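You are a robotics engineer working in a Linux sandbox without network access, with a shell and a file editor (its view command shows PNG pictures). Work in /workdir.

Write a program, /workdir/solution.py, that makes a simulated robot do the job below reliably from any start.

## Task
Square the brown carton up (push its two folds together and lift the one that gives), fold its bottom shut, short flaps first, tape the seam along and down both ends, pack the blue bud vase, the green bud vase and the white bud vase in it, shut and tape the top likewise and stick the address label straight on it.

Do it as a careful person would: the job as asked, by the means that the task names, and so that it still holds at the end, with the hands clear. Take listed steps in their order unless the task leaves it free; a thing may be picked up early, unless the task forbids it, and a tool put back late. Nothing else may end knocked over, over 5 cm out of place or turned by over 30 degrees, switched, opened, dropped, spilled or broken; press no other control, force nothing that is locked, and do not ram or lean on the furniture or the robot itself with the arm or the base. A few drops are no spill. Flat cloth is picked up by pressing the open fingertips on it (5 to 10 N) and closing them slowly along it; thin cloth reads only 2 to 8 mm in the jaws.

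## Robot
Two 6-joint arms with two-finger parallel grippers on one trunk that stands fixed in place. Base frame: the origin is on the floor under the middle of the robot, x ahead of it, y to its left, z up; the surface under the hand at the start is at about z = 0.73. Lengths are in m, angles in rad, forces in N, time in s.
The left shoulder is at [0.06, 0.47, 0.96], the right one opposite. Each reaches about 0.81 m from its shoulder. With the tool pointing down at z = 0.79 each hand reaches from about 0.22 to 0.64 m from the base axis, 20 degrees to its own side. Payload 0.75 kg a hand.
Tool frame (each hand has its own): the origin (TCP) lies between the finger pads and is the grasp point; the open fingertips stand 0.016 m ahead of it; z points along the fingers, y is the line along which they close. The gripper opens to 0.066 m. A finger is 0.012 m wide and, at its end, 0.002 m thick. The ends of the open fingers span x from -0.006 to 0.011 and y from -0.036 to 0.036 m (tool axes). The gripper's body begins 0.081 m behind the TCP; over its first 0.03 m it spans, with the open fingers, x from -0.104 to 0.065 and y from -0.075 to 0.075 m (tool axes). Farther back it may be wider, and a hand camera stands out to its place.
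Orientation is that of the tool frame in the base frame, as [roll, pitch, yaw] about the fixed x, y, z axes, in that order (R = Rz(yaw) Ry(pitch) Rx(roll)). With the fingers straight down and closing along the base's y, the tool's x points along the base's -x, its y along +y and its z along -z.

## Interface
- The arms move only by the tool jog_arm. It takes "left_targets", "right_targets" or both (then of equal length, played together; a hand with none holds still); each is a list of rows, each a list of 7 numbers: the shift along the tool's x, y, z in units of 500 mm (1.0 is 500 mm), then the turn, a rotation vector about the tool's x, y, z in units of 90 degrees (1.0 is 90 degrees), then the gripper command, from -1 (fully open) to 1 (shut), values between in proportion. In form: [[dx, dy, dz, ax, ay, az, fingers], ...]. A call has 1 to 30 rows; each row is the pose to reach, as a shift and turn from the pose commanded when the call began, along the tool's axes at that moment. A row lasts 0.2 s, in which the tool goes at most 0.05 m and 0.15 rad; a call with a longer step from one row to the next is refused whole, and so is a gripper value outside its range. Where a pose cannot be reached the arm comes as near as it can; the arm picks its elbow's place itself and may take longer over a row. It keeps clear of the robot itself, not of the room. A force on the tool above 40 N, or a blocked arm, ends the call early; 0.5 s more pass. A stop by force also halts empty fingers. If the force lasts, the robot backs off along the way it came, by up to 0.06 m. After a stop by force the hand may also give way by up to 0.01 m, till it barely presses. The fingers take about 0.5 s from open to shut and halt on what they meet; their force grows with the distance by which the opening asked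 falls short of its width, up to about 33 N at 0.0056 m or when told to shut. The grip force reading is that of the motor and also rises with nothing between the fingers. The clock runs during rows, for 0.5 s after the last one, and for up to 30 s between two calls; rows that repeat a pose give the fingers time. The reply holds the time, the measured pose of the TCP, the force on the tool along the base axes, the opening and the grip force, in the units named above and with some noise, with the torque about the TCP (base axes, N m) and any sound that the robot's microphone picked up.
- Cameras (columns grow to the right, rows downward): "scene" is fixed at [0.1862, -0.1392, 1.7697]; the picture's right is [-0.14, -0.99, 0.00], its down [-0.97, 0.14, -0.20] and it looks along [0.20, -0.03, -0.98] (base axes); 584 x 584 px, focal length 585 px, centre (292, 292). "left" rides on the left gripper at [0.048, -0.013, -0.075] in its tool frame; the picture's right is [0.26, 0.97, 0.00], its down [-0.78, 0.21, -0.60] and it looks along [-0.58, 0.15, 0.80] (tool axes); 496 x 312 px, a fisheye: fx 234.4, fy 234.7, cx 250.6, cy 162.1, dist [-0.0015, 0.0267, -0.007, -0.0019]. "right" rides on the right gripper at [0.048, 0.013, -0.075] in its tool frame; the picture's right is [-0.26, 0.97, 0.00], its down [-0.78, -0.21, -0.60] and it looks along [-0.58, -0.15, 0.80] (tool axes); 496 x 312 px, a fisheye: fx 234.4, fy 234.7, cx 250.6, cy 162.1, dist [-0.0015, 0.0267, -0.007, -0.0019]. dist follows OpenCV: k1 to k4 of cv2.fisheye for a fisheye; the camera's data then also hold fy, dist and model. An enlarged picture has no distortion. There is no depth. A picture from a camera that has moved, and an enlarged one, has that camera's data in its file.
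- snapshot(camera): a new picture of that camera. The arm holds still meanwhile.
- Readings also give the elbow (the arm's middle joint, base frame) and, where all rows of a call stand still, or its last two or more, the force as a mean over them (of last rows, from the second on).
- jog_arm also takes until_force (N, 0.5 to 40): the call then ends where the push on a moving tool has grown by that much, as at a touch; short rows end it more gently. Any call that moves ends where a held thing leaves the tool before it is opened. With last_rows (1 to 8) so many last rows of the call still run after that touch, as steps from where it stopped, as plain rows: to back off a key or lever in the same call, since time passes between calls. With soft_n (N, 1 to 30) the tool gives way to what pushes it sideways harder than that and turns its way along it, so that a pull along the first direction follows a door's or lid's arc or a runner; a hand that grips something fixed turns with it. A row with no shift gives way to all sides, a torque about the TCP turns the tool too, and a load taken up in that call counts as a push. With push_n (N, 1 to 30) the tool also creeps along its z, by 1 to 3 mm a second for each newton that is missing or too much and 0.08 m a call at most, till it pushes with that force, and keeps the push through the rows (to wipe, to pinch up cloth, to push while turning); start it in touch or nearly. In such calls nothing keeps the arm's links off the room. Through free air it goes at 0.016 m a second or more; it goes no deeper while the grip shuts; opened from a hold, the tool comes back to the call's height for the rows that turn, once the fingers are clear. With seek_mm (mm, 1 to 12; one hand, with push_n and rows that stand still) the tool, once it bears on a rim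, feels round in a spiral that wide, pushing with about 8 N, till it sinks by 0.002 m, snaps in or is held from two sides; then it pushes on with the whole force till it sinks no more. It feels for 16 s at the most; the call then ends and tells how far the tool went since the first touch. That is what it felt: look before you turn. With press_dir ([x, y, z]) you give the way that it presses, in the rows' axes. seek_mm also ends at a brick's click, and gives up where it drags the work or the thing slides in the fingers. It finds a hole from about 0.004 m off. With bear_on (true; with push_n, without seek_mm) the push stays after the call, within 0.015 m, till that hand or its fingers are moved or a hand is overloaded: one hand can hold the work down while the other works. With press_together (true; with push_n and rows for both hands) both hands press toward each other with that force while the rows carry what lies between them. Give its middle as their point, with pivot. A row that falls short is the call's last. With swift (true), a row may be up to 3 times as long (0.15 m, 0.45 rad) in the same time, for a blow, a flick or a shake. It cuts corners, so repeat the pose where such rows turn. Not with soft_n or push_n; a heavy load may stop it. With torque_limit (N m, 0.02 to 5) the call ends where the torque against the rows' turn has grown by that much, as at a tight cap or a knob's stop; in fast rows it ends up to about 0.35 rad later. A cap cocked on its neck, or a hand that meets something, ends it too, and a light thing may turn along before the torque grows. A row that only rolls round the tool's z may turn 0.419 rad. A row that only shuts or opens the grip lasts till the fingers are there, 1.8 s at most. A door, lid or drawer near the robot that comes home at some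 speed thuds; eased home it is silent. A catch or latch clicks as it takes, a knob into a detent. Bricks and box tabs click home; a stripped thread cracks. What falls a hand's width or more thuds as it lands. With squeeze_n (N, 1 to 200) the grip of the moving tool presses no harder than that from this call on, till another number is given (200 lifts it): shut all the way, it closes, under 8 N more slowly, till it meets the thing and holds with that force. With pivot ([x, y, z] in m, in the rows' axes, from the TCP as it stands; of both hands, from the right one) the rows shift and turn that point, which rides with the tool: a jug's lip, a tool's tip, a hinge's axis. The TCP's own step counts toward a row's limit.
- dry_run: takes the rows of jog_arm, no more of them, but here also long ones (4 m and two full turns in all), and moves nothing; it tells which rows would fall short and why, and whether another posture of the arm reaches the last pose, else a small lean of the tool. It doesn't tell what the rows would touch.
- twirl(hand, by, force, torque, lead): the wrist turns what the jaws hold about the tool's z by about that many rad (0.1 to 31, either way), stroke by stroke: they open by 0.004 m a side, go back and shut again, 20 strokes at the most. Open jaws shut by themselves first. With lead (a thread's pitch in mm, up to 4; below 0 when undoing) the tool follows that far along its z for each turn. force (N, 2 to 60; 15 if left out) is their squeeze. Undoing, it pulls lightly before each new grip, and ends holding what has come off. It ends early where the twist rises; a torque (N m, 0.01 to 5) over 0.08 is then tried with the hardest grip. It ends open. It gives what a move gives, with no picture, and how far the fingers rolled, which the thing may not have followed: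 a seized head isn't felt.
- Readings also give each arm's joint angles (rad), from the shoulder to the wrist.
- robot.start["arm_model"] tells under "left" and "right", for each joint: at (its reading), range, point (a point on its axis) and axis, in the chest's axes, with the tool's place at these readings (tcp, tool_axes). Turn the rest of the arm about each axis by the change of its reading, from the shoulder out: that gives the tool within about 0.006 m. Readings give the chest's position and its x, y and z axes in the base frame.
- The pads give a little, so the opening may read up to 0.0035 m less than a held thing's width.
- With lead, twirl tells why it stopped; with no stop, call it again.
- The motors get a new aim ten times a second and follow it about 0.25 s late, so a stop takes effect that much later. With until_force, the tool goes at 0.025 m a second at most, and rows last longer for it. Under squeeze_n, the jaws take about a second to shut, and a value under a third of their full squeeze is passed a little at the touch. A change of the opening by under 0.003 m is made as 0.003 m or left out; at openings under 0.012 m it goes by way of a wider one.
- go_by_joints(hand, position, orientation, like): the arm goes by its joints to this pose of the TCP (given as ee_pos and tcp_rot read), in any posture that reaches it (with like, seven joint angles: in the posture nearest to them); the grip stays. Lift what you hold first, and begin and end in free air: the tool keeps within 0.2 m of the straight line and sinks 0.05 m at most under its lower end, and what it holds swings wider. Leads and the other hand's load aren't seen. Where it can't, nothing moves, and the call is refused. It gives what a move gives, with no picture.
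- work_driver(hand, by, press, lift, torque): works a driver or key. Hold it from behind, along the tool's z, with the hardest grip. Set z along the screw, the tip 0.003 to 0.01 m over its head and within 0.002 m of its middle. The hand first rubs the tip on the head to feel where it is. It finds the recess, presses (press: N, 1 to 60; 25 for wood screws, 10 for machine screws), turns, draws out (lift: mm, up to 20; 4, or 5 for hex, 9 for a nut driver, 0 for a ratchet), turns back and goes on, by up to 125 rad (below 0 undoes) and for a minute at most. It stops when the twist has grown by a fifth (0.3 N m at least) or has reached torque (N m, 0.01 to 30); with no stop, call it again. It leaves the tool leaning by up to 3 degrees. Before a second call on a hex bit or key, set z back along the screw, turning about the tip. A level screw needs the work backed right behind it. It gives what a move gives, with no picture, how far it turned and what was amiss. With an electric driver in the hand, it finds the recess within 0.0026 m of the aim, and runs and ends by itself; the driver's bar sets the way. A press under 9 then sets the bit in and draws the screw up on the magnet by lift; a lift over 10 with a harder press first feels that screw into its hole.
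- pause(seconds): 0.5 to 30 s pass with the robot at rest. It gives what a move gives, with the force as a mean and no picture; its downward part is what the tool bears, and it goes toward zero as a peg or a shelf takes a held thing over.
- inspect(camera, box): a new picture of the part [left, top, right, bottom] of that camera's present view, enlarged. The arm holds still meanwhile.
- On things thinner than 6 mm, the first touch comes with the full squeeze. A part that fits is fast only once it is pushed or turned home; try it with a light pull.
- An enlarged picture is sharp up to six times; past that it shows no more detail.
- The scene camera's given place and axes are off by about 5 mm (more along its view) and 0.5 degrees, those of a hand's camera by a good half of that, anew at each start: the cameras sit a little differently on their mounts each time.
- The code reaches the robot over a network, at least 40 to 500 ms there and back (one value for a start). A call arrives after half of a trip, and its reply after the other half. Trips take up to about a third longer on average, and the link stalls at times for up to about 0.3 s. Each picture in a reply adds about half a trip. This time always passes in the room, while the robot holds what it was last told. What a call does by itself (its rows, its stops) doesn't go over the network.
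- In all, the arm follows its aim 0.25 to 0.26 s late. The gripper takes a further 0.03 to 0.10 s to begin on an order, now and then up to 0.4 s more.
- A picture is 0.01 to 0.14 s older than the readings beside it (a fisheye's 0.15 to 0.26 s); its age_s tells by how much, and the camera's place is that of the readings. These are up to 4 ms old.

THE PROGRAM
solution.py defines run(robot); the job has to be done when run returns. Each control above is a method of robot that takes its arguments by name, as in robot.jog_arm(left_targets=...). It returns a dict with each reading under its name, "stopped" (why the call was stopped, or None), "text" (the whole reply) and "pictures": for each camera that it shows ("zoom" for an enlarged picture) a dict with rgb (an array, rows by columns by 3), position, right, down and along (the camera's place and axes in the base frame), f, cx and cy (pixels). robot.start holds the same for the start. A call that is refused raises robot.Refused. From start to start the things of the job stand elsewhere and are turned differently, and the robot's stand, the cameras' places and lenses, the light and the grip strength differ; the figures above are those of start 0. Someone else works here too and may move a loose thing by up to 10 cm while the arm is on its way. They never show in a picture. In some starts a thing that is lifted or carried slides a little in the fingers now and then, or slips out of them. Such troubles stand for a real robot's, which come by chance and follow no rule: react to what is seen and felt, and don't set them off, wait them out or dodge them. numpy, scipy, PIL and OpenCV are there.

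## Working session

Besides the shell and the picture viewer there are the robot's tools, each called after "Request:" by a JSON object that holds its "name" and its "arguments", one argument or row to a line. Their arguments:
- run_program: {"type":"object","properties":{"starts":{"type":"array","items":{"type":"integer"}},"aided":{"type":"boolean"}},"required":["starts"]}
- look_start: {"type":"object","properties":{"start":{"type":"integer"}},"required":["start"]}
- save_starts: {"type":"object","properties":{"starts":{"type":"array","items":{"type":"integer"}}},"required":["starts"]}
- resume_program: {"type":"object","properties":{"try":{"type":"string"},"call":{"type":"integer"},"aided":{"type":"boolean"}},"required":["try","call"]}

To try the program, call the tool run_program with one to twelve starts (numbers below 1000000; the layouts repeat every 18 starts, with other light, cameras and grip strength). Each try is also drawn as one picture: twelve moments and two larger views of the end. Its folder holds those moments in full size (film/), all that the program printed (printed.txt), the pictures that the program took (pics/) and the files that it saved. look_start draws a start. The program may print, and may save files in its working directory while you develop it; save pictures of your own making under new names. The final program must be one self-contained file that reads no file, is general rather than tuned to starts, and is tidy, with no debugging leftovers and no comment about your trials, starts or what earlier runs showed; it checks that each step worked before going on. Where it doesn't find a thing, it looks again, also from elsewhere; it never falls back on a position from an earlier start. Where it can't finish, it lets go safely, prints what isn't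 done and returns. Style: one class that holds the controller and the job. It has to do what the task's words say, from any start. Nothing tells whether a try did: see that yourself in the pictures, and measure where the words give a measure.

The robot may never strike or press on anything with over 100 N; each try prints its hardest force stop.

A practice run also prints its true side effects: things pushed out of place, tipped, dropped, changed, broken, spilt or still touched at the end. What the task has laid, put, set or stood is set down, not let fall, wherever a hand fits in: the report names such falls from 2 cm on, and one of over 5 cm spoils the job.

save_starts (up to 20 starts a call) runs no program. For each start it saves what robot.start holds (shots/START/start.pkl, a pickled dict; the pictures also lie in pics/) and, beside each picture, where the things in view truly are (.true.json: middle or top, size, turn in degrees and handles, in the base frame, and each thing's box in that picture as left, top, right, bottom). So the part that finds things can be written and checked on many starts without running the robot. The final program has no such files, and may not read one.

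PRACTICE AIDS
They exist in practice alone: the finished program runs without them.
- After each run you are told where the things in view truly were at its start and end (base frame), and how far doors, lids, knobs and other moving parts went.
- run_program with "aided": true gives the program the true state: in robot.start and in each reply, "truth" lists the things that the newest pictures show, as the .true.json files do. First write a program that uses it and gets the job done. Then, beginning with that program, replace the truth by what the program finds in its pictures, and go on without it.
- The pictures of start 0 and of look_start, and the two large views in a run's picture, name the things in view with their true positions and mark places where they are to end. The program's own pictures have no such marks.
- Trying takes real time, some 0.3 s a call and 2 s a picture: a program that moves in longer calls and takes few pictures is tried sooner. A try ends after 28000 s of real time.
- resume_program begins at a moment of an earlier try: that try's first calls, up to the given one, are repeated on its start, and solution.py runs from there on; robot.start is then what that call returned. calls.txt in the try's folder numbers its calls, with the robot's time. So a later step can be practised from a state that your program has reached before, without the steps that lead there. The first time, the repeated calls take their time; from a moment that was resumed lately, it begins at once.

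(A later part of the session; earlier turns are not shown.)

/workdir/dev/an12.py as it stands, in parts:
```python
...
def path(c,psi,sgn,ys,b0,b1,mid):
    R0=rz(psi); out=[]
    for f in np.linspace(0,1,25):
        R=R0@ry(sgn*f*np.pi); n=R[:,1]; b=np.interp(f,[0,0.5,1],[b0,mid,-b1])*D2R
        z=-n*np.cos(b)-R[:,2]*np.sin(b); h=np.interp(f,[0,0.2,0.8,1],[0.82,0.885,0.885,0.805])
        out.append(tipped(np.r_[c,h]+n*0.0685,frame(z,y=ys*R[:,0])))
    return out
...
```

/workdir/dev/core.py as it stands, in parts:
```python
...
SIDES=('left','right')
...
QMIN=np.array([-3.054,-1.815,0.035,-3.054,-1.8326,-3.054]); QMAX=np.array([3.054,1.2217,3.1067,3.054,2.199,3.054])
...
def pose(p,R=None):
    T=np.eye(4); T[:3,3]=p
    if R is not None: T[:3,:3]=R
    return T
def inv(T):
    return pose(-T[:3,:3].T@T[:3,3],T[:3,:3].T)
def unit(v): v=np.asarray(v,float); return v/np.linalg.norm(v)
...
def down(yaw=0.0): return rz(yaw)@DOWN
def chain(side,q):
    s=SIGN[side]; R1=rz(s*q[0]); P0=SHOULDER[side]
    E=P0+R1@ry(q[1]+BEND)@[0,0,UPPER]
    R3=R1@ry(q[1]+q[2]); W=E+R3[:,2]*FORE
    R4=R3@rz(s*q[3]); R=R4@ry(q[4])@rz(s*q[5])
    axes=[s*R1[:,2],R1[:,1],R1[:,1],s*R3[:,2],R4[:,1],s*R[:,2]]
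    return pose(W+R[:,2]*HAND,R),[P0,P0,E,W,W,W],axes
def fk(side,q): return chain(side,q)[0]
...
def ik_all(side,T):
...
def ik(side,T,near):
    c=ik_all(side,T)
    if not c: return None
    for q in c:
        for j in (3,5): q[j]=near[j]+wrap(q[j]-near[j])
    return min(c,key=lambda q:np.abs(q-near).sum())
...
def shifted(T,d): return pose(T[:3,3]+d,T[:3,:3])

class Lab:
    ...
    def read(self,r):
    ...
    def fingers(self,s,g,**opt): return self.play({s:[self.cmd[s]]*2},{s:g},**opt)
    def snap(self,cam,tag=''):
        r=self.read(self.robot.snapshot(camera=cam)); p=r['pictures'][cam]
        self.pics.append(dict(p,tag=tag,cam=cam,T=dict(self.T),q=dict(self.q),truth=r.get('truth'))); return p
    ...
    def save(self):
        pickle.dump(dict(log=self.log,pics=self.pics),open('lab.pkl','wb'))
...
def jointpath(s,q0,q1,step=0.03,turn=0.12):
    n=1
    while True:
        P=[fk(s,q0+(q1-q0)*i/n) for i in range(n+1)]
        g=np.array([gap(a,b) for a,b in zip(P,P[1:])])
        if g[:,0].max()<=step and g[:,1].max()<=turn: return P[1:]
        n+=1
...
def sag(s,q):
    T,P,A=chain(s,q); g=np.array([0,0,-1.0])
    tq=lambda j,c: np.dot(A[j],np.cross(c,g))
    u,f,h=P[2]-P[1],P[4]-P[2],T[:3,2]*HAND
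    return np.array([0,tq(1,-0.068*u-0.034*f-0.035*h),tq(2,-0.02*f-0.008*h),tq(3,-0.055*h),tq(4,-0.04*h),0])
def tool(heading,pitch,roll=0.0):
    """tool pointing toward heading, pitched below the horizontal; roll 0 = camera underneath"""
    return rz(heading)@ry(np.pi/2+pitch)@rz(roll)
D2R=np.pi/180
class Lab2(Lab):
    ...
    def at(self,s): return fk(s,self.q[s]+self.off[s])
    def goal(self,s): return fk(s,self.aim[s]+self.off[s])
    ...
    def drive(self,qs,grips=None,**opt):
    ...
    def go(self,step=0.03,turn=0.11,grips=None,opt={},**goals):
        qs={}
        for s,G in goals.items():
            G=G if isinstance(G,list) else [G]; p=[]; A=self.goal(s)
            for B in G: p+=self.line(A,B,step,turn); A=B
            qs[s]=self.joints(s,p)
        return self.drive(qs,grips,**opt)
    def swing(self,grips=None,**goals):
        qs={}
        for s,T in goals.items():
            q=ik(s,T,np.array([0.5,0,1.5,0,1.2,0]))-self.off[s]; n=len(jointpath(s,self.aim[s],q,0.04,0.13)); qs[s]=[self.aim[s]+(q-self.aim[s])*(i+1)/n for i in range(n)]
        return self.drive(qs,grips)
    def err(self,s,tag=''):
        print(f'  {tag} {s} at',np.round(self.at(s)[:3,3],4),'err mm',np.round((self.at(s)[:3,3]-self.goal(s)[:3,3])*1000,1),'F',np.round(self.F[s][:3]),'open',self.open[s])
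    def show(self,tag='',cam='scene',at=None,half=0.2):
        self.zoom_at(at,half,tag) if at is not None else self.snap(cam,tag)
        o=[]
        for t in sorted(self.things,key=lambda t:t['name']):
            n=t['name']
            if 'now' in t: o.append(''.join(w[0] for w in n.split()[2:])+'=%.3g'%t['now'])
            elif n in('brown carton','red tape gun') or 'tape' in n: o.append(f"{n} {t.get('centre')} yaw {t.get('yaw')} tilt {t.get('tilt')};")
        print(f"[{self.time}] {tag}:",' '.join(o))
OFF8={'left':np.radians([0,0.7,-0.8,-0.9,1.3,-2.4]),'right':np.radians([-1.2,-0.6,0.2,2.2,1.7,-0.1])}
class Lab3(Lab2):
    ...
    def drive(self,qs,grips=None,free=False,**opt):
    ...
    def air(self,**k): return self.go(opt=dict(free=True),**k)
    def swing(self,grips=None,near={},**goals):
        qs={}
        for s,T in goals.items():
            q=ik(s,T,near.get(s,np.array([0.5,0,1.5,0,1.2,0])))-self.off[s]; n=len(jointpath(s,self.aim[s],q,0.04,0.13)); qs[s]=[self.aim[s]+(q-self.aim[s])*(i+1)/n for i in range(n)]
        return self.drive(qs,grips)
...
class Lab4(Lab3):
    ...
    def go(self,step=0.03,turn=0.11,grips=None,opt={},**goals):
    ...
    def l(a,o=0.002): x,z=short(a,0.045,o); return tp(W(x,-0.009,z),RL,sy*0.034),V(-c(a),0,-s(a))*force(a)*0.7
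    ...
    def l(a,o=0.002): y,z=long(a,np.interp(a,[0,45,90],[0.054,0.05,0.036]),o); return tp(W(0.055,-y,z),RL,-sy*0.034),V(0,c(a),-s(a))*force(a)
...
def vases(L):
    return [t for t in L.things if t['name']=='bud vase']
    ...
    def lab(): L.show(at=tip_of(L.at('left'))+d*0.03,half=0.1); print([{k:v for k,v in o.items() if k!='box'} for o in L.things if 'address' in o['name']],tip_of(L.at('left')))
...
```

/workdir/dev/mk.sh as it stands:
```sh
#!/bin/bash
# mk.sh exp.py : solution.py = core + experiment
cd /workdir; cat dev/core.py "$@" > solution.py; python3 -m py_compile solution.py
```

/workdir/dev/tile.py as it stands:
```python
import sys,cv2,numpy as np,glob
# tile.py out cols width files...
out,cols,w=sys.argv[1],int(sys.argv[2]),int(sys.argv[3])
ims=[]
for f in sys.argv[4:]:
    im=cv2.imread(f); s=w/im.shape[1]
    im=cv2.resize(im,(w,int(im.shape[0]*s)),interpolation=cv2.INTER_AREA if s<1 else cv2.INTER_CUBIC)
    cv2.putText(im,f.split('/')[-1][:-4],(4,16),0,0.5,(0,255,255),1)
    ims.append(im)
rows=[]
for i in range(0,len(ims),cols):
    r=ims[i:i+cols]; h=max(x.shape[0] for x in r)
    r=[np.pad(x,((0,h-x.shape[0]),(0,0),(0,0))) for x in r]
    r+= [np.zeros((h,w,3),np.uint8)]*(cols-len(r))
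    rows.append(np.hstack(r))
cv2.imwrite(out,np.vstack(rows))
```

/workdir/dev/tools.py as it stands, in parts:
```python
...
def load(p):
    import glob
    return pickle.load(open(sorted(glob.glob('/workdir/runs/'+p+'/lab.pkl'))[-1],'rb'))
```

```bash
cd /workdir && python3 - <<'E'
import pickle,numpy as np
import sys; sys.path.insert(0,'dev')
from core import *
for s in (0,3,8,9,14):
    r=pickle.load(open(f'shots/{s}/start.pkl','rb')); c=r['pictures']
    print(s,r['chest position'],[np.round(np.r_[fk(a,np.delete(r[a+'_joint angles'],2))[:3,3]-r[a+'_ee_pos']]*1000,1) for a in SIDES],np.round(c['scene']['position'],3),np.round(c['scene']['along'],2),round(c['scene']['f']))
    for a in SIDES:
        T=pose(r[a+'_ee_pos'],Rot.from_euler('xyz',r[a+'_tcp_rot']).as_matrix()); print('    ',np.round(inv(T)[:3]@np.r_[c[a]['position'],1],4),np.round(T[:3,:3].T@c[a]['along'],3),round(c[a]['f'],1),round(c[a]['cx'],1),c[a]['dist'])
E
cat > dev/e37.py <<'E'
def hull_pts():
    P=[[0,y,0.016] for y in(-0.036,0.036)]+[[x,y,z] for x in(-0.028,0.028) for y in(-0.076,0.076) for z in(-0.05,-0.098)]+[[0.065,y,z] for y in(-0.024,0.024) for z in(-0.068,-0.092)]+[[-0.112,y,z] for y in(-0.028,0.028) for z in(-0.094,-0.134)]+[[0,0,-0.23],[0,0,0.08]]
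    return np.array(P)
HP=hull_pts()
def clear(s,q,zmin=0.84):
    T=fk(s,q); P=HP@T[:3,:3].T+T[:3,3]
    return P[:,2].min()>zmin and P[:,0].max()<0.62 and P[:,0].min()>0.15 and (P[:,1].min()>-0.33 if s=='left' else P[:,1].max()<0.25)
def tour(L,s,n,rng,C,tag,look):
    done=0
    while done<n:
        h=(rng.uniform(-110,10) if s=='left' else rng.uniform(-10,170))*D2R; p=rng.uniform(25,90)*D2R; r=rng.choice([0,0,90,-90,180,45,-45])*D2R
        R=tool(h,p,r); T=pose([rng.uniform(0.25,0.55),rng.uniform(-0.35,0.1),rng.uniform(0.82,1.0)],R)
        if look:
            a=R@[-0.58,0,0.8]; d=C-(T[:3]@[0.048,0,-0.075,1])
            if np.dot(unit(d),a)<0.85 or np.linalg.norm(d)>0.33: continue
        c=[q for q in ik_all(s,T) if (q>QMIN+0.25).all() and (q<QMAX-0.25).all() and q[4]>0.25]
        if not c: continue
        q=c[0]; q0=L.aim[s]; path=[q0+(q-q0)*t for t in np.linspace(0,1,25)]
        if not all(clear(s,k,0.83) for k in path[1:]) or min(abs(k[4]) for k in path)<0.2: continue
        m=len(jointpath(s,q0,q,0.045,0.14)); L.drive({s:[q0+(q-q0)*(i+1)/m for i in range(m)]+[q]*2})
        L.snap(s,tag); L.pics[-1].update(dir=L.dir[s].copy(),aim=L.aim[s].copy(),open=L.open[s]); done+=1
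def run(robot):
    L=Lab4(robot,OFF8); rng=np.random.default_rng(1)
    try:
        park=dict(left=pose([0.3,0.42,1.0],down(0)),right=pose([0.3,-0.6,1.0],down(0)))
        L.swing(**park); L.snap('scene'); L.show(at=[0.41,-0.19,0.735],half=0.22); C=np.array([0.41,-0.19,0.735])
        for s in SIDES:
            tour(L,s,16,rng,C,'carton',True); L.go(**{s:shifted(L.goal(s),Z*0.02)}); L.swing(**{s:park[s]})
        H=lambda R: pose([0,0,0.07+0.016-0.017],R); relay=np.array([0.33,0.02,0.73])
        def pick(s,v,z,R):
            T=pose([*v[:2],z])@H(R); L.swing(**{s:shifted(T,Z*0.1)},grips={s:-0.5}); L.air(**{s:shifted(T,Z*0.025)}); L.air(**{s:T}); L.fingers(s,1,squeeze_n=25); print(L.open); L.go(**{s:shifted(T,Z*0.14)})
        pick('left',[0.331,0.12],0.742,down(-0.8)); U=pose(relay)@H(down(-0.8)); L.air(left=shifted(U,Z*0.02)); L.go(left=U,step=0.006); L.fingers('left',-0.5); L.go(left=shifted(U,Z*0.1))
        pick('left',[0.42,0.15],0.742,down(-0.8)); L.swing(left=park['left']); L.show(at=relay,half=0.15)
        v=min((np.array(t['centre']) for t in vases(L)),key=lambda p:np.linalg.norm(p-relay)); pick('right',v,0.73,down(1.0)); L.swing(right=park['right'])
        for s in SIDES:
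            tour(L,s,36,rng,C,'vase',False); L.swing(**{s:park[s]})
    finally: L.save()
E
dev/mk.sh dev/e37.py
```

```text
0 [0.0001, -0.0001, 0.9599] [array([ 0.3, -0.3,  0.5]), array([ 0. ,  0.1, -0.3])] [ 0.186 -0.139  1.77 ] [ 0.2  -0.03 -0.98] 585
     [ 0.0483 -0.012  -0.0755] [-0.577  0.15   0.803] 234.4 250.6 [-0.0015  0.0267 -0.007  -0.0019]
     [ 0.0482  0.013  -0.0745] [-0.577 -0.153  0.803] 234.4 250.6 [-0.0015  0.0267 -0.007  -0.0019]
3 [0.0001, 0.0001, 0.9598] [array([-0.3, -0.2,  0.4]), array([-0.1,  0.5,  0.2])] [ 0.221 -0.094  1.72 ] [ 0.23 -0.05 -0.97] 560
     [ 0.0475 -0.0122 -0.0754] [-0.577  0.153  0.802] 234.4 250.6 [-0.0015  0.0267 -0.007  -0.0019]
     [ 0.0483  0.0129 -0.0745] [-0.578 -0.152  0.802] 234.4 250.6 [-0.0015  0.0267 -0.007  -0.0019]
8 [-0.0, -0.0001, 0.9601] [array([-0.1, -0.6,  0.3]), array([-0.1, -0.3,  0.1])] [ 0.194 -0.033  1.777] [ 0.18 -0.01 -0.98] 602
     [ 0.0476 -0.0134 -0.0753] [-0.576  0.154  0.803] 234.4 250.6 [-0.0015  0.0267 -0.007  -0.0019]
     [ 0.0483  0.0125 -0.0743] [-0.576 -0.152  0.803] 234.4 250.6 [-0.0015  0.0267 -0.007  -0.0019]
9 [0.0, -0.0, 0.9599] [array([ 0.5, -0.4,  0.3]), array([-0.3, -0.4,  0.1])] [ 0.254 -0.697  1.392] [ 0.23  0.77 -0.6 ] 608
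     [ 0.0489 -0.0132 -0.0752] [-0.576  0.154  0.803] 234.4 250.6 [-0.0015  0.0267 -0.007  -0.0019]
     [ 0.0486  0.0126 -0.0747] [-0.577 -0.152  0.802] 234.4 250.6 [-0.0015  0.0267 -0.007  -0.0019]
14 [0.0001, -0.0003, 0.9601] [array([ 0.1, -0.1,  0.2]), array([ 0.1, -0.2, -0.2])] [ 0.226 -0.791  1.486] [ 0.27  0.7  -0.66] 595
     [ 0.049  -0.0123 -0.0752] [-0.579  0.151  0.801] 234.4 250.6 [-0.0015  0.0267 -0.007  -0.0019]
     [ 0.0484  0.0128 -0.0746] [-0.578 -0.154  0.802] 234.4 250.6 [-0.0015  0.0267 -0.007  -0.0019]
```

Request:
{"name": "run_program", "arguments": {
  "starts": [8],
  "aided": true
}}

```text
start 8: the program ran to its end; ended at 503 s after 248 calls; force stops 0; side effects: vase green is still touched; vase white is still touched; picture: runs/064_start8/film.png
truly, at the start (base frame, m): brown carton middle [0.401, -0.127, 0.732], turned -82.0 degrees; bud vase middle [0.348, 0.215, 0.777], turned 75.0 degrees; brown carton inside top [0.359, -0.133, 0.798], turned -82.0 degrees; bud vase middle [0.331, 0.12, 0.777], turned 75.0 degrees; bud vase middle [0.42, 0.15, 0.777], turned 75.0 degrees; address label middle [0.538, 0.106, 0.805], turned -89.0 degrees; brown carton left wall middle [0.396, -0.092, 0.738], turned to 2.0 degrees (shut 90.0, open 0.0); brown carton front bottom flap middle [0.321, -0.138, 0.732], turned to 0.0 degrees (shut 90.0, open 0.0); brown carton left bottom flap middle [0.319, -0.103, 0.738], turned to 0.0 degrees (shut 90.0, open 0.0); brown carton back wall middle [0.42, -0.255, 0.74], turned to 178.0 degrees (shut 90.0, open 0.0); brown carton back bottom flap middle [0.339, -0.267, 0.74], turned to 0.0 degrees (shut 90.0, open 0.0); brown carton left top flap middle [0.473, -0.081,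 0.738], turned to 0.0 degrees (shut 90.0, open 0.0); brown carton front top flap middle [0.482, -0.115, 0.732], turned to 0.0 degrees (shut 90.0, open 0.0); vase board middle [0.377, 0.157, 0.736], turned -105.0 degrees; brown carton back top flap middle [0.5, -0.244, 0.74], turned to 0.0 degrees (shut 90.0, open 0.0); label feeder middle [0.57, 0.106, 0.767], turned -89.0 degrees
truly, at the end (base frame, m): brown carton middle [0.401, -0.127, 0.732], turned -82.0 degrees; bud vase middle [0.348, 0.215, 0.777], turned 75.0 degrees; brown carton inside top [0.359, -0.133, 0.798], turned -82.0 degrees; bud vase middle [0.303, -0.599, 0.954], turned 15.0 degrees; bud vase middle [0.294, 0.421, 0.962], turned 133.0 degrees; address label middle [0.538, 0.106, 0.805], turned -89.0 degrees; red tape gun middle [0.424, -0.506, 0.759], turned 9.0 degrees; vase board middle [0.377, 0.157, 0.736], turned -105.0 degrees; brown carton right bottom flap middle [0.348, -0.301, 0.734], turned to -0.0 degrees (shut 90.0, open 0.0); brown carton back bottom flap middle [0.339, -0.267, 0.74], turned to 0.0 degrees (shut 90.0, open 0.0); brown carton right wall middle [0.425, -0.29, 0.734], turned to 2.0 degrees (shut 90.0, open 0.0); blue t-shirt middle [0.628, -0.776, 0.762], its own corners (two of the hem, then the upper outer ends) [[0.549, -0.78, 0.731], [0.621, -0.772, 0.731], [0.677, -0.874, 0.731], [0.573, -0.699, 0.731]], the middle of its top edge [0.712, -0.798, 0.735], 20% lying open; brown carton back wall middle [0.42, -0.255, 0.74], turned to 178.0 degrees (shut 90.0, open 0.0)
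truly, parts that move: brown carton left wall turns from 90 (shut) to 0 (open) degrees: 2 at the start, 2 to 2 on the way, 2 at the end; brown carton front bottom flap turns from 90 (shut) to 0 (open) degrees: 0 at the start, 0 to 0 on the way, 0 at the end; brown carton left bottom flap turns from 90 (shut) to 0 (open) degrees: 0 at the start, 0 to 0 on the way, 0 at the end; brown carton back wall turns from 90 (shut) to 0 (open) degrees: 178 at the start, 178 to 178 on the way, 178 at the end; brown carton back bottom flap turns from 90 (shut) to 0 (open) degrees: 0 at the start, 0 to 0 on the way, 0 at the end; brown carton left top flap turns from 90 (shut) to 0 (open) degrees: 0 at the start, 0 to 0 on the way, 0 at the end; brown carton front top flap turns from 90 (shut) to 0 (open) degrees: 0 at the start, 0 to 0 on the way, 0 at the end; brown carton back top flap turns from 90 (shut) to 0 (open) degrees: 0 at the start, 0 to 0 on the way, 0 at the end
[3.6] : brown carton [0.401, -0.127, 0.732] yaw -82.0 tilt 0; bbf=0 bw=178 red tape gun [0.424, -0.506, 0.759] yaw 9.0 tilt 0;
{'left': 0.02, 'right': 0.066}
{'left': 0.0198, 'right': 0.066}
[189.0] : brown carton [0.401, -0.127, 0.732] yaw -82.0 tilt 0; bbf=0 bw=178 red tape gun [0.424, -0.506, 0.759] yaw 9.0 tilt 0;
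{'left': 0.0198, 'right': 0.0193}
```

```bash
cd /workdir && cat dev/tools.py | head -20; cat > dev/an11.py <<'E'
from tools import *
from scipy.optimize import least_squares
D=load('064_start8')
def grav(s,q):
    T,P,A=chain(s,q); g=np.array([0,0,-9.81])
    ms=[((P[1]+P[2])/2,0.8,1),((P[2]+P[4])/2,0.8,2),(P[4]+T[:3,2]*0.1-T[:3,0]*0.01,0.9,5)]
    return np.array([sum(np.dot(A[j],np.cross(c-P[j],m*g)) for c,m,k in ms if k>=j) for j in range(6)])
for s in SIDES:
    O=[]
    for p in D['pics']:
        if p['tag']=='vase' and p['cam']==s:
            v=min((t for t in p['truth'] if t['name']=='bud vase'),key=lambda t:np.linalg.norm(t['centre']-p['T'][s][:3,3]))
            O.append((p['q'][s],p['T'][s],np.array(v['centre']),v['tilt'],p['dir'],p['aim'],p['open']))
    print(s,len(O),'open',O[0][6],O[-1][6])
    for mode in('','g','b','gb','gs','gbs','gbsk'):
        def hand(o,x):
            q=o[0]; tau=grav(s,q); dq=x[:6].copy()
            if 'g' in mode: dq+=tau*x[9:15]*0.01
            if 'b' in mode: dq+=o[4]*x[15:21]*0.01
            if 's' in mode: dq+=np.tanh(tau/0.05)*x[21:27]*0.01
            if 'k' in mode: dq+=q*x[27:33]*0.01
            return fk(s,q+dq)@inv(fk(s,q))@o[1]
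        def f(x):
            r=[hand(o,x)[:3]@np.r_[x[6:9]+[0,0,0.034],1]-o[2] for o in O]
            return np.r_[np.concatenate(r)*1000,x[:6]/0.1,x[6:8]/0.004,x[9:]/3]
        r=least_squares(f,np.zeros(33),x_scale=0.01); x=r.x; e=r.fun[:3*len(O)].reshape(-1,3)
        print(' ',mode,'rms',np.round(e.std(0),1),'max',np.round(np.abs(e).max(0),1),'dq',np.round(np.degrees(x[:6]),1),'v',np.round(x[6:9]*1000,1),*[f'{k} {np.round(x[i:i+6],2)}' for k,i in(('g',9),('b',15),('s',21),('k',27)) if k in mode])
    e=np.array([(fk(s,o[0]+OFF8[s])[:3]@[0,0,0.034,1]-o[2])*1000 for o in O]); print('  OFF8',e.mean(0),e.std(0))
E
cd dev && python3 an11.py
```

```text
import sys; sys.path.insert(0,'/workdir/dev')
from core import *
def ortho(c,C,yaw,z,hx,hy,res,grid=True):
    nx,ny=int(2*hx/res),int(2*hy/res)
    X,Y=np.meshgrid((np.arange(nx)-nx/2)*res,-(np.arange(ny)-ny/2)*res)
    P=np.stack([X,Y,0*X],-1).reshape(-1,3)@rz(yaw).T+[C[0],C[1],z]
    uv=project(c,P).reshape(ny,nx,2).astype(np.float32)
    a=cv2.remap(c['rgb'],uv[...,0],uv[...,1],cv2.INTER_CUBIC)[:,:,::-1].copy()
    if grid:
        for i in range(-40,41):
            for j in range(-40,41):
                cv2.circle(a,(int(nx/2+i*0.01/res),int(ny/2+j*0.01/res)),2 if i%5==0 and j%5==0 else 1,(255,0,0) if i==0 or j==0 else (0,160,0),-1)
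    return a
def load(p):
    import glob
    return pickle.load(open(sorted(glob.glob('/workdir/runs/'+p+'/lab.pkl'))[-1],'rb'))
left 36 open 0.0196 0.0193
   rms [0.5 1.  0.7] max [1.3 2.  1.5] dq [-0.1  0.2 -0.3 -0.9  1.   2.3] v [1.1 0.1 3. ]
  g rms [0.6 1.  0.6] max [1.4 2.  1.3] dq [-0.1 -0.  -1.4 -0.9  0.8  2.2] v [1.  0.1 4. ] g [-0.   -0.    0.56  0.47  0.02 -0.01]
  b rms [0.6 0.8 0.6] max [1.4 1.9 1.3] dq [-0.1  0.3 -0.4 -0.9  1.   1.5] v [1.2 0.1 2.8] b [-0.07 -0.02 -0.01 -0.07 -0.17  0.62]
  gb rms [0.6 0.8 0.6] max [1.4 1.9 1.1] dq [-0.1  0.  -1.1 -0.9  0.9  1.4] v [1.1 0.1 3.6] g [ 0.    0.01  0.39  0.27  0.1  -0.02] b [-0.07 -0.02 -0.01 -0.08 -0.15  0.58]
  gs rms [0.6 0.9 0.6] max [1.4 2.  1.2] dq [-0.1 -0.1 -1.2 -0.9  0.8  2.1] v [1.  0.1 4.1] g [-0.    0.    0.56  0.19  0.36 -0.02] s [-0.   -0.01 -0.19  0.14 -0.13 -0.22]
  gbs rms [0.6 0.8 0.6] max [1.3 1.9 1.2] dq [-0.1  0.  -1.  -0.9  0.9  1.4] v [1.1 0.1 3.6] g [ 0.    0.01  0.39  0.11 -0.02 -0.02] b [-0.06 -0.02 -0.01 -0.08 -0.16  0.55] s [-0.    0.   -0.16  0.06  0.05 -0.26]
  gbsk rms [0.7 0.7 0.5] max [1.5 1.8 1.1] dq [ 0.1 -0.4 -1.  -0.9  0.8  1. ] v [1.1 0.1 2.8] g [-0.    0.18  0.19  0.94 -0.28 -0.02] b [-0.04 -0.02 -0.03 -0.1  -0.15  0.38] s [ 0.   -0.06 -0.16  0.1   0.16 -0.24] k [-0.28 -0.6   0.38  0.82  0.22  0.08]
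  OFF8 [-0.9258  0.0169  0.0524] [1.0549 1.4804 0.9995]
right 36 open 0.0193 0.0193
   rms [1.5 1.9 1.2] max [3.9 4.7 2.4] dq [-1.3 -0.  -0.3  2.1  1.6  3. ] v [ 3.3 -0.2  2.1]
  g rms [1.5 1.8 1.1] max [3.3 4.7 2.2] dq [-1.3  0.2 -1.2  2.1  1.6  3.1] v [ 3.2 -0.2  2.4] g [ 0.   -0.06  0.47  0.12  0.31  0.11]
  b rms [1.5 1.8 1.2] max [3.7 4.1 2.6] dq [-1.3  0.1 -0.3  2.1  1.7  2.3] v [ 3.4 -0.1  2. ] b [-0.09 -0.13 -0.07 -0.19 -0.19  1.21]
  gb rms [1.5 1.6 1.2] max [3.2 3.7 2.6] dq [-1.3  0.1 -1.4  1.9  1.6  2.2] v [ 3.3 -0.   2.1] g [-0.   -0.04  0.53 -0.82  0.05  0.11] b [-0.09 -0.07 -0.   -0.4  -0.16  0.93]
  gs rms [1.4 1.8 1.1] max [3.3 4.8 2.2] dq [-1.3  0.2 -1.   2.1  1.6  2.7] v [ 3.1 -0.2  2.4] g [ 0.   -0.06  0.4  -0.53 -0.03  0.11] s [-0.    0.03 -0.16  0.34  0.17  1.83]
  gbs rms [1.5 1.6 1.1] max [3.2 3.7 2.3] dq [-1.3  0.1 -1.2  2.   1.6  1.9] v [ 3.2 -0.1  2.1] g [-0.   -0.04  0.48 -1.22 -0.67  0.1 ] b [-0.1  -0.07  0.   -0.37 -0.18  0.04] s [ 0.    0.02 -0.18  0.26  0.29  1.77]
  gbsk rms [1.6 1.5 1.1] max [3.4 3.4 2. ] dq [-1.2  0.7 -1.8  2.   1.6  1.4] v [3.2 0.1 1.4] g [ 0.   -0.19  0.62 -0.97 -0.84  0.1 ] b [-0.05 -0.07 -0.01 -0.3  -0.15 -0.16] s [-0.    0.1  -0.28  0.28  0.3   1.7 ] k [-0.36  0.85  0.22  0.14  0.1   2.33]
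  OFF8 [-2.874  -0.0263  4.7002] [2.4989 2.5526 1.5047]
```

Request:
{"name": "save_starts", "arguments": {
  "starts": [1001,1002,1003,1004,1005,1006,1007,1008,1009,1010,1011,1012,1013,1014,1015,1016,1017,1018,1019,1020]
}}

```text
shots/1001: start.pkl, pics/000_scene.true.json, pics/000_right.true.json, pics/000_left.true.json
shots/1002: start.pkl, pics/000_scene.true.json, pics/000_right.true.json, pics/000_left.true.json
shots/1003: start.pkl, pics/000_scene.true.json, pics/000_right.true.json, pics/000_left.true.json
shots/1004: start.pkl, pics/000_scene.true.json, pics/000_right.true.json, pics/000_left.true.json
shots/1005: start.pkl, pics/000_scene.true.json, pics/000_right.true.json, pics/000_left.true.json
shots/1006: start.pkl, pics/000_scene.true.json, pics/000_right.true.json, pics/000_left.true.json
shots/1007: start.pkl, pics/000_scene.true.json, pics/000_right.true.json, pics/000_left.true.json
shots/1008: start.pkl, pics/000_scene.true.json, pics/000_right.true.json, pics/000_left.true.json
shots/1009: start.pkl, pics/000_scene.true.json, pics/000_right.true.json, pics/000_left.true.json
shots/1010: start.pkl, pics/000_scene.true.json, pics/000_right.true.json, pics/000_left.true.json
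shots/1011: start.pkl, pics/000_scene.true.json, pics/000_right.true.json, pics/000_left.true.json
shots/1012: start.pkl, pics/000_scene.true.json, pics/000_right.true.json, pics/000_left.true.json
shots/1013: start.pkl, pics/000_scene.true.json, pics/000_right.true.json, pics/000_left.true.json
shots/1014: start.pkl, pics/000_scene.true.json, pics/000_right.true.json, pics/000_left.true.json
shots/1015: start.pkl, pics/000_scene.true.json, pics/000_right.true.json, pics/000_left.true.json
shots/1016: start.pkl, pics/000_scene.true.json, pics/000_right.true.json, pics/000_left.true.json
shots/1017: start.pkl, pics/000_scene.true.json, pics/000_right.true.json, pics/000_left.true.json
shots/1018: start.pkl, pics/000_scene.true.json, pics/000_right.true.json, pics/000_left.true.json
shots/1019: start.pkl, pics/000_scene.true.json, pics/000_right.true.json, pics/000_left.true.json
shots/1020: start.pkl, pics/000_scene.true.json, pics/000_right.true.json, pics/000_left.true.json
```

```bash
cd /workdir
python3 - <<'E'
import pickle,numpy as np,glob,os,json
for s in sorted(int(os.path.basename(p)) for p in glob.glob('shots/*')):
    r=pickle.load(open(f'shots/{s}/start.pkl','rb')); c=r['pictures']['scene']
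    z=[t['centre'][2] for f in glob.glob(f'shots/{s}/pics/*.true.json') for t in json.load(open(f))['things'] if t['name']=='vase board']
    print(s,s%18,np.round(c['position'],2),np.round(c['along'],2),round(c['f']),z[:1],end=' | ')
    if s%2: print()
E
```

```text
0 0 [ 0.19 -0.14  1.77] [ 0.2  -0.03 -0.98] 585 [0.736] | 1 1 [ 0.13 -0.48  2.08] [ 0.22  0.29 -0.93] 659 [0.736] | 
2 2 [ 0.16 -0.39  2.05] [ 0.23  0.25 -0.94] 742 [0.736] | 3 3 [ 0.22 -0.09  1.72] [ 0.23 -0.05 -0.97] 560 [0.736] | 
4 4 [ 0.29 -0.07  1.73] [ 0.18 -0.13 -0.98] 518 [0.736] | 5 5 [ 0.08 -0.19  2.04] [ 0.26  0.13 -0.96] 802 [0.736] | 
6 6 [ 0.22 -0.02  1.75] [ 0.22 -0.02 -0.98] 573 [0.736] | 7 7 [ 0.09 -0.19  1.78] [ 0.28 -0.02 -0.96] 622 [0.736] | 
8 8 [ 0.19 -0.03  1.78] [ 0.18 -0.01 -0.98] 602 [0.736] | 9 9 [ 0.25 -0.7   1.39] [ 0.23  0.77 -0.6 ] 608 [0.736] | 
10 10 [ 0.09 -0.01  1.72] [ 0.3  -0.04 -0.95] 693 [0.736] | 11 11 [ 0.07 -0.01  1.73] [ 0.26 -0.21 -0.94] 502 [0.736] | 
12 12 [ 0.15 -0.36  1.82] [ 0.21  0.08 -0.98] 552 [0.736] | 13 13 [0.16 0.04 1.76] [ 0.23 -0.14 -0.96] 492 [0.736] | 
14 14 [ 0.23 -0.79  1.49] [ 0.27  0.7  -0.66] 595 [0.736] | 15 15 [ 0.23 -0.24  1.74] [ 0.18  0.17 -0.97] 486 [0.736] | 
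16 16 [ 0.24 -0.34  1.73] [ 0.17  0.35 -0.92] 498 [0.736] | 17 17 [ 0.28 -0.43  1.77] [ 0.17  0.31 -0.94] 492 [0.736] | 
1001 11 [-0.07 -0.09  2.07] [ 0.32 -0.07 -0.95] 802 [0.736] | 
1002 12 [-0.16 -0.17  2.09] [ 0.4  -0.04 -0.92] 802 [0.736] | 1003 13 [ 0.27 -0.09  1.81] [ 0.13  0.01 -0.99] 463 [0.736] | 
1004 14 [ 0.17 -0.19  1.76] [ 0.23  0.03 -0.97] 692 [0.736] | 1005 15 [0.05 0.04 2.05] [ 0.27 -0.11 -0.96] 802 [0.736] | 
1006 16 [0.26 0.11 1.76] [ 0.14 -0.12 -0.98] 483 [0.736] | 1007 17 [ 0.26 -0.39  1.77] [ 0.2   0.28 -0.94] 481 [0.736] | 
1008 0 [ 0.25 -0.17  1.78] [ 0.14  0.01 -0.99] 539 [0.736] | 1009 1 [ 0.19 -0.87  1.35] [ 0.29  0.79 -0.54] 523 [0.736] | 
1010 2 [ 0.33 -0.3   1.73] [ 0.13  0.24 -0.96] 516 [0.736] | 1011 3 [ 0.2  -0.52  2.04] [ 0.2   0.3  -0.93] 729 [0.736] | 
1012 4 [ 0.28 -0.84  1.48] [ 0.23  0.68 -0.69] 571 [0.736] | 1013 5 [ 0.24 -0.26  1.7 ] [ 0.2   0.28 -0.94] 548 [0.736] | 
1014 6 [ 0.06 -0.48  2.02] [ 0.3   0.32 -0.9 ] 785 [0.736] | 1015 7 [ 0.09 -0.96  1.41] [ 0.4   0.72 -0.57] 590 [0.736] | 
1016 8 [ 0.14 -0.16  1.76] [ 0.27  0.13 -0.96] 491 [0.736] | 1017 9 [0.16 0.17 1.69] [ 0.3  -0.17 -0.94] 595 [0.736] | 
1018 10 [ 0.12 -0.06  1.73] [ 0.25  0.   -0.97] 625 [0.736] | 1019 11 [ 0.15 -0.24  1.78] [ 0.21  0.04 -0.98] 544 [0.736] | 
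1020 12 [ 0.02 -0.31  1.78] [ 0.34  0.05 -0.94] 614 [0.736] | 
```

```bash
cd /workdir && for s in 9 1009 1015 1002 1005 1014; do cp shots/$s/pics/000_scene.png /tmp/s$s.png; done; python3 dev/tile.py view/a.png 3 440 /tmp/s9.png /tmp/s1009.png /tmp/s1015.png /tmp/s1002.png /tmp/s1005.png /tmp/s1014.png
```

```text
(no output)
```

View /workdir/view/a.png

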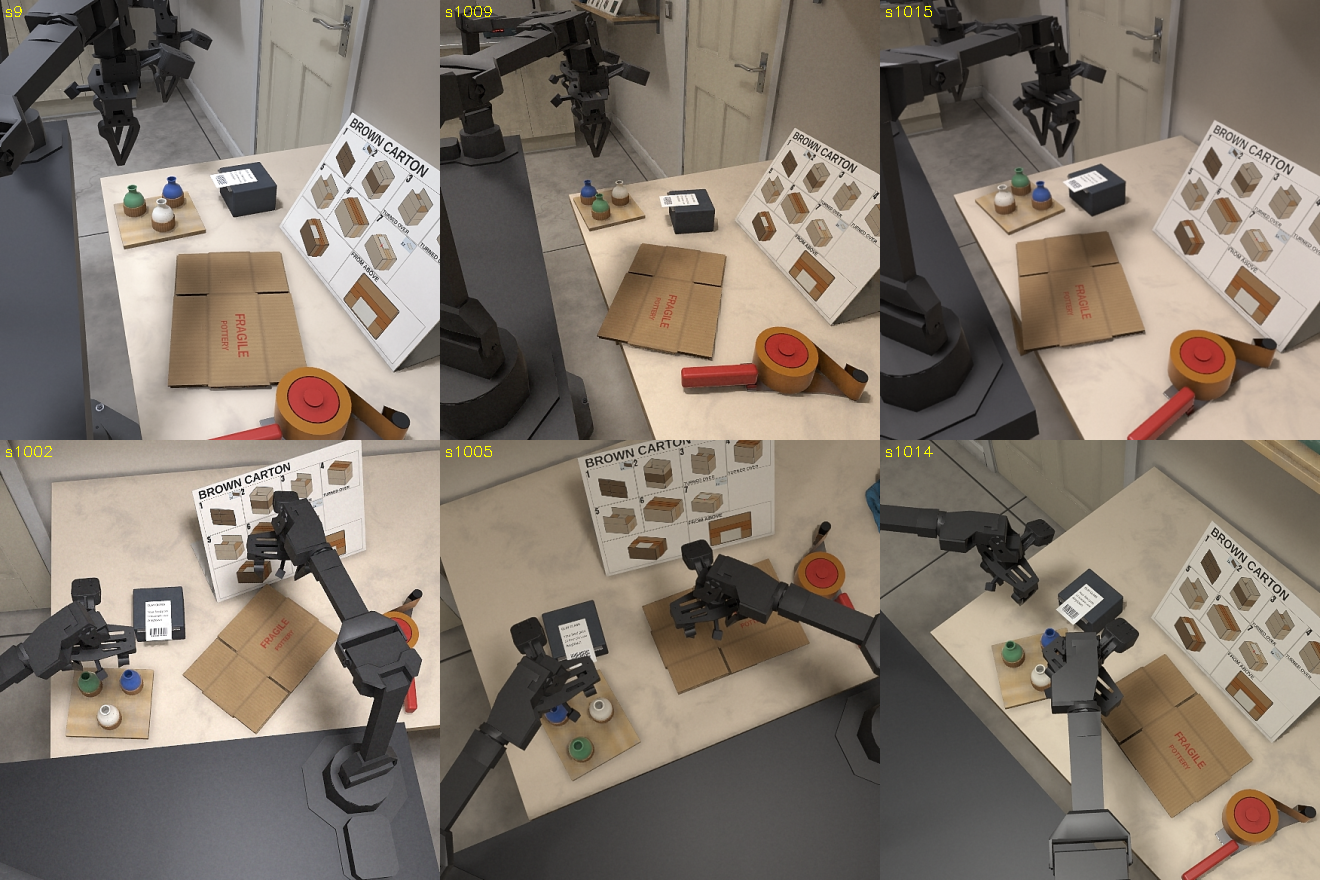

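```bash
cd /workdir
cat > dev/e38.py <<'E'
OFF8={'left':np.radians([-0.1,0.2,-0.3,-0.9,1.0,-2.4]),'right':np.radians([-1.3,0,-0.3,2.1,1.6,-0.1])}
def run(robot):
    L=Lab4(robot,OFF8)
    def car(tag):
        L.snap('right'); c=[t for t in L.things if t['name']=='brown carton back wall'][0]; w=[t for t in L.things if t['name']=='brown carton'];  print(tag,c['centre'],c['now'],[ (k['centre'],k['yaw']) for k in w],np.round(L.at('right')[:3,3],4),np.round(np.degrees(np.arctan2(L.at('right')[1,1],L.at('right')[0,1])),1))
    try:
        L.swing(left=pose([0.3,0.42,1.0],down(0)))
        T=pose([0.35,-0.3,0.95],down(0.3)); q=ik('right',T,L.q['right']); t=L.time
        r=L.read(robot.go_by_joints(hand='right',position=T[:3,3].tolist(),orientation=Rot.from_matrix(T[:3,:3]).as_euler('xyz').tolist(),like=np.insert(q,2,0).tolist())); print([l for l in r['text'].split('\n') if not l.startswith(('left','chest'))])
        print('time',L.time-t,'q err',L.q['right']-q,'sag',sag('right',q)); L.cmd['right']=T; L.aim['right']=L.q['right'].copy()
        L.fingers('right',-1); print('q err',L.q['right']-q)
        for k in range(2):
            L.air(right=pose([0.4,-0.25-0.03*k,0.9-0.03*k],down(0.3))); L.err('right')
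        P=lambda x,y,a,z=0.7395: pose([x,y,z+0.016],down(a*D2R))
        for N in(5,10):
            L.air(right=P(0.415,-0.22,8,0.77)); L.air(right=P(0.415,-0.22,8,0.75)); car('over')
            L.go(right=[P(0.415,-0.22,8),(P(0.415,-0.22,8),-Z*N)],step=0.004); car('press')
            L.go(right=(P(0.415,-0.22,28),-Z*N),step=0.008,turn=0.05); car('twist')
            L.go(right=(P(0.375,-0.25,28),-Z*N),step=0.008,turn=0.05); car('drag')
            L.go(right=(P(0.415,-0.22,8),-Z*N),step=0.008,turn=0.05); car('both')
            L.go(right=P(0.415,-0.22,8,0.77))
    finally: L.save()
E
dev/mk.sh dev/e38.py
```

```text
(no output)
```

Request:
{"name": "run_program", "arguments": {
  "starts": [8],
  "aided": true
}}

```text
start 8: the program ran to its end; ended at 29 s after 29 calls; force stops 0; side effects: none; picture: runs/066_start8/film.png
truly, at the start (base frame, m): brown carton middle [0.401, -0.127, 0.732], turned -82.0 degrees; bud vase middle [0.348, 0.215, 0.777], turned 75.0 degrees; brown carton inside top [0.359, -0.133, 0.798], turned -82.0 degrees; bud vase middle [0.331, 0.12, 0.777], turned 75.0 degrees; bud vase middle [0.42, 0.15, 0.777], turned 75.0 degrees; address label middle [0.538, 0.106, 0.805], turned -89.0 degrees; brown carton left wall middle [0.396, -0.092, 0.738], turned to 2.0 degrees (shut 90.0, open 0.0); brown carton front bottom flap middle [0.321, -0.138, 0.732], turned to 0.0 degrees (shut 90.0, open 0.0); brown carton left bottom flap middle [0.319, -0.103, 0.738], turned to 0.0 degrees (shut 90.0, open 0.0); brown carton back wall middle [0.42, -0.255, 0.74], turned to 178.0 degrees (shut 90.0, open 0.0); brown carton back bottom flap middle [0.339, -0.267, 0.74], turned to 0.0 degrees (shut 90.0, open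 0.0); brown carton left top flap middle [0.473, -0.081, 0.738], turned to 0.0 degrees (shut 90.0, open 0.0); brown carton front top flap middle [0.482, -0.115, 0.732], turned to 0.0 degrees (shut 90.0, open 0.0); vase board middle [0.377, 0.157, 0.736], turned -105.0 degrees; brown carton back top flap middle [0.5, -0.244, 0.74], turned to 0.0 degrees (shut 90.0, open 0.0); label feeder middle [0.57, 0.106, 0.767], turned -89.0 degrees
truly, at the end (base frame, m): brown carton middle [0.391, -0.131, 0.732], turned -79.0 degrees; bud vase middle [0.348, 0.215, 0.777], turned 75.0 degrees; brown carton inside top [0.35, -0.139, 0.798], turned -79.0 degrees; bud vase middle [0.331, 0.12, 0.777], turned 75.0 degrees; bud vase middle [0.42, 0.15, 0.777], turned 75.0 degrees; address label middle [0.538, 0.106, 0.805], turned -89.0 degrees; brown carton back wall middle [0.416, -0.258, 0.74], turned to 178.0 degrees (shut 90.0, open 0.0); brown carton back top flap middle [0.496, -0.242, 0.74], turned to 0.0 degrees (shut 90.0, open 0.0); brown carton back bottom flap middle [0.336, -0.274, 0.74], turned to 0.0 degrees (shut 90.0, open 0.0); brown carton front top flap middle [0.471, -0.115, 0.732], turned to 0.1 degrees (shut 90.0, open 0.0); brown carton left wall middle [0.384, -0.096, 0.738], turned to 2.0 degrees (shut 90.0, open 0.0); brown carton front bottom flap middle [0.311, -0.147, 0.732], turned to 0.1 degrees (shut 90.0, open 0.0); brown carton left top flap middle [0.46, -0.081, 0.738], turned to 0.0 degrees (shut 90.0, open 0.0); brown carton left bottom flap middle [0.308, -0.111, 0.738], turned to 0.0 degrees (shut 90.0, open 0.0); red tape gun middle [0.424, -0.506, 0.759], turned 9.0 degrees; leaflet middle [0.734, -0.25, 0.863], turned -93.0 degrees
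truly, parts that move: brown carton left wall turns from 90 (shut) to 0 (open) degrees: 2 at the start, 2 to 2 on the way, 2 at the end; brown carton front bottom flap turns from 90 (shut) to 0 (open) degrees: 0 at the start, 0 to 0.1 on the way, 0.1 at the end; brown carton left bottom flap turns from 90 (shut) to 0 (open) degrees: 0 at the start, 0 to 0 on the way, 0 at the end; brown carton back wall turns from 90 (shut) to 0 (open) degrees: 178 at the start, 178 to 178 on the way, 178 at the end; brown carton back bottom flap turns from 90 (shut) to 0 (open) degrees: 0 at the start, 0 to 0 on the way, 0 at the end; brown carton left top flap turns from 90 (shut) to 0 (open) degrees: 0 at the start, 0 to 0 on the way, 0 at the end; brown carton front top flap turns from 90 (shut) to 0 (open) degrees: 0 at the start, 0 to 0.1 on the way, 0.1 at the end; brown carton back top flap turns from 90 (shut) to 0 (open) degrees: 0 at the start, 0 to 0 on the way, 0 at the end
['time: 3.4', 'right_ee_pos: [0.3495, -0.2989, 0.9397]', 'right_tcp_rot: [-3.133, -0.035, -2.847]', 'right_force: [11.2, 8.0, 1.0]', 'right_wrist_torque: [-0.25, 0.29, -0.06]', 'right_opening: 0.066', 'right_grasp_force: 0.1', 'right_joint angles: [0.532, 0.03, 0.0, 1.948, 0.0, 1.201, 0.236]', 'right_elbow: [0.1189, -0.435, 1.258]']
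time 1.4 q err [ 0.0018  0.0376 -0.0087  0.      0.0085  0.0058] sag [ 0.     -0.0134 -0.0056 -0.     -0.      0.    ]
q err [ 0.0018  0.0356 -0.0037  0.      0.0065  0.0058]
   right at [ 0.3991 -0.2528  0.8984] err mm [-0.9 -2.8 -1.6] F [-10.  -8.   0.] open 0.066
   right at [ 0.4013 -0.28    0.8699] err mm [ 1.3 -0.  -0.1] F [2. 4. 6.] open 0.066
over [0.42, -0.255, 0.74] 178.0 [([0.401, -0.127, 0.732], -82.0)] [ 0.4168 -0.2182  0.7681] 98.2
press [0.42, -0.255, 0.74] 178.0 [([0.401, -0.127, 0.732], -82.0)] [ 0.4158 -0.2196  0.7578] 98.2
twist [0.43, -0.251, 0.74] 178.0 [([0.371, -0.135, 0.733], -63.0)] [ 0.415  -0.2185  0.7579] 116.7
drag [0.393, -0.281, 0.74] 178.0 [([0.331, -0.166, 0.732], -62.0)] [ 0.3766 -0.2477  0.7579] 118.2
both [0.419, -0.256, 0.74] 178.0 [([0.398, -0.128, 0.732], -81.0)] [ 0.4142 -0.2204  0.7579] 98.8
over [0.419, -0.256, 0.74] 178.0 [([0.398, -0.128, 0.732], -81.0)] [ 0.4161 -0.219   0.7672] 98.2
press [0.419, -0.256, 0.74] 178.0 [([0.398, -0.128, 0.732], -81.0)] [ 0.4157 -0.2186  0.7574] 98.3
twist [0.43, -0.253, 0.74] 178.0 [([0.37, -0.138, 0.732], -63.0)] [ 0.4155 -0.2182  0.7574] 116.3
drag [0.394, -0.282, 0.74] 178.0 [([0.33, -0.169, 0.733], -61.0)] [ 0.378  -0.2473  0.7579] 118.3
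both [0.416, -0.259, 0.74] 178.0 [([0.39, -0.131, 0.732], -79.0)] [ 0.4116 -0.2212  0.7577] 99.1
```

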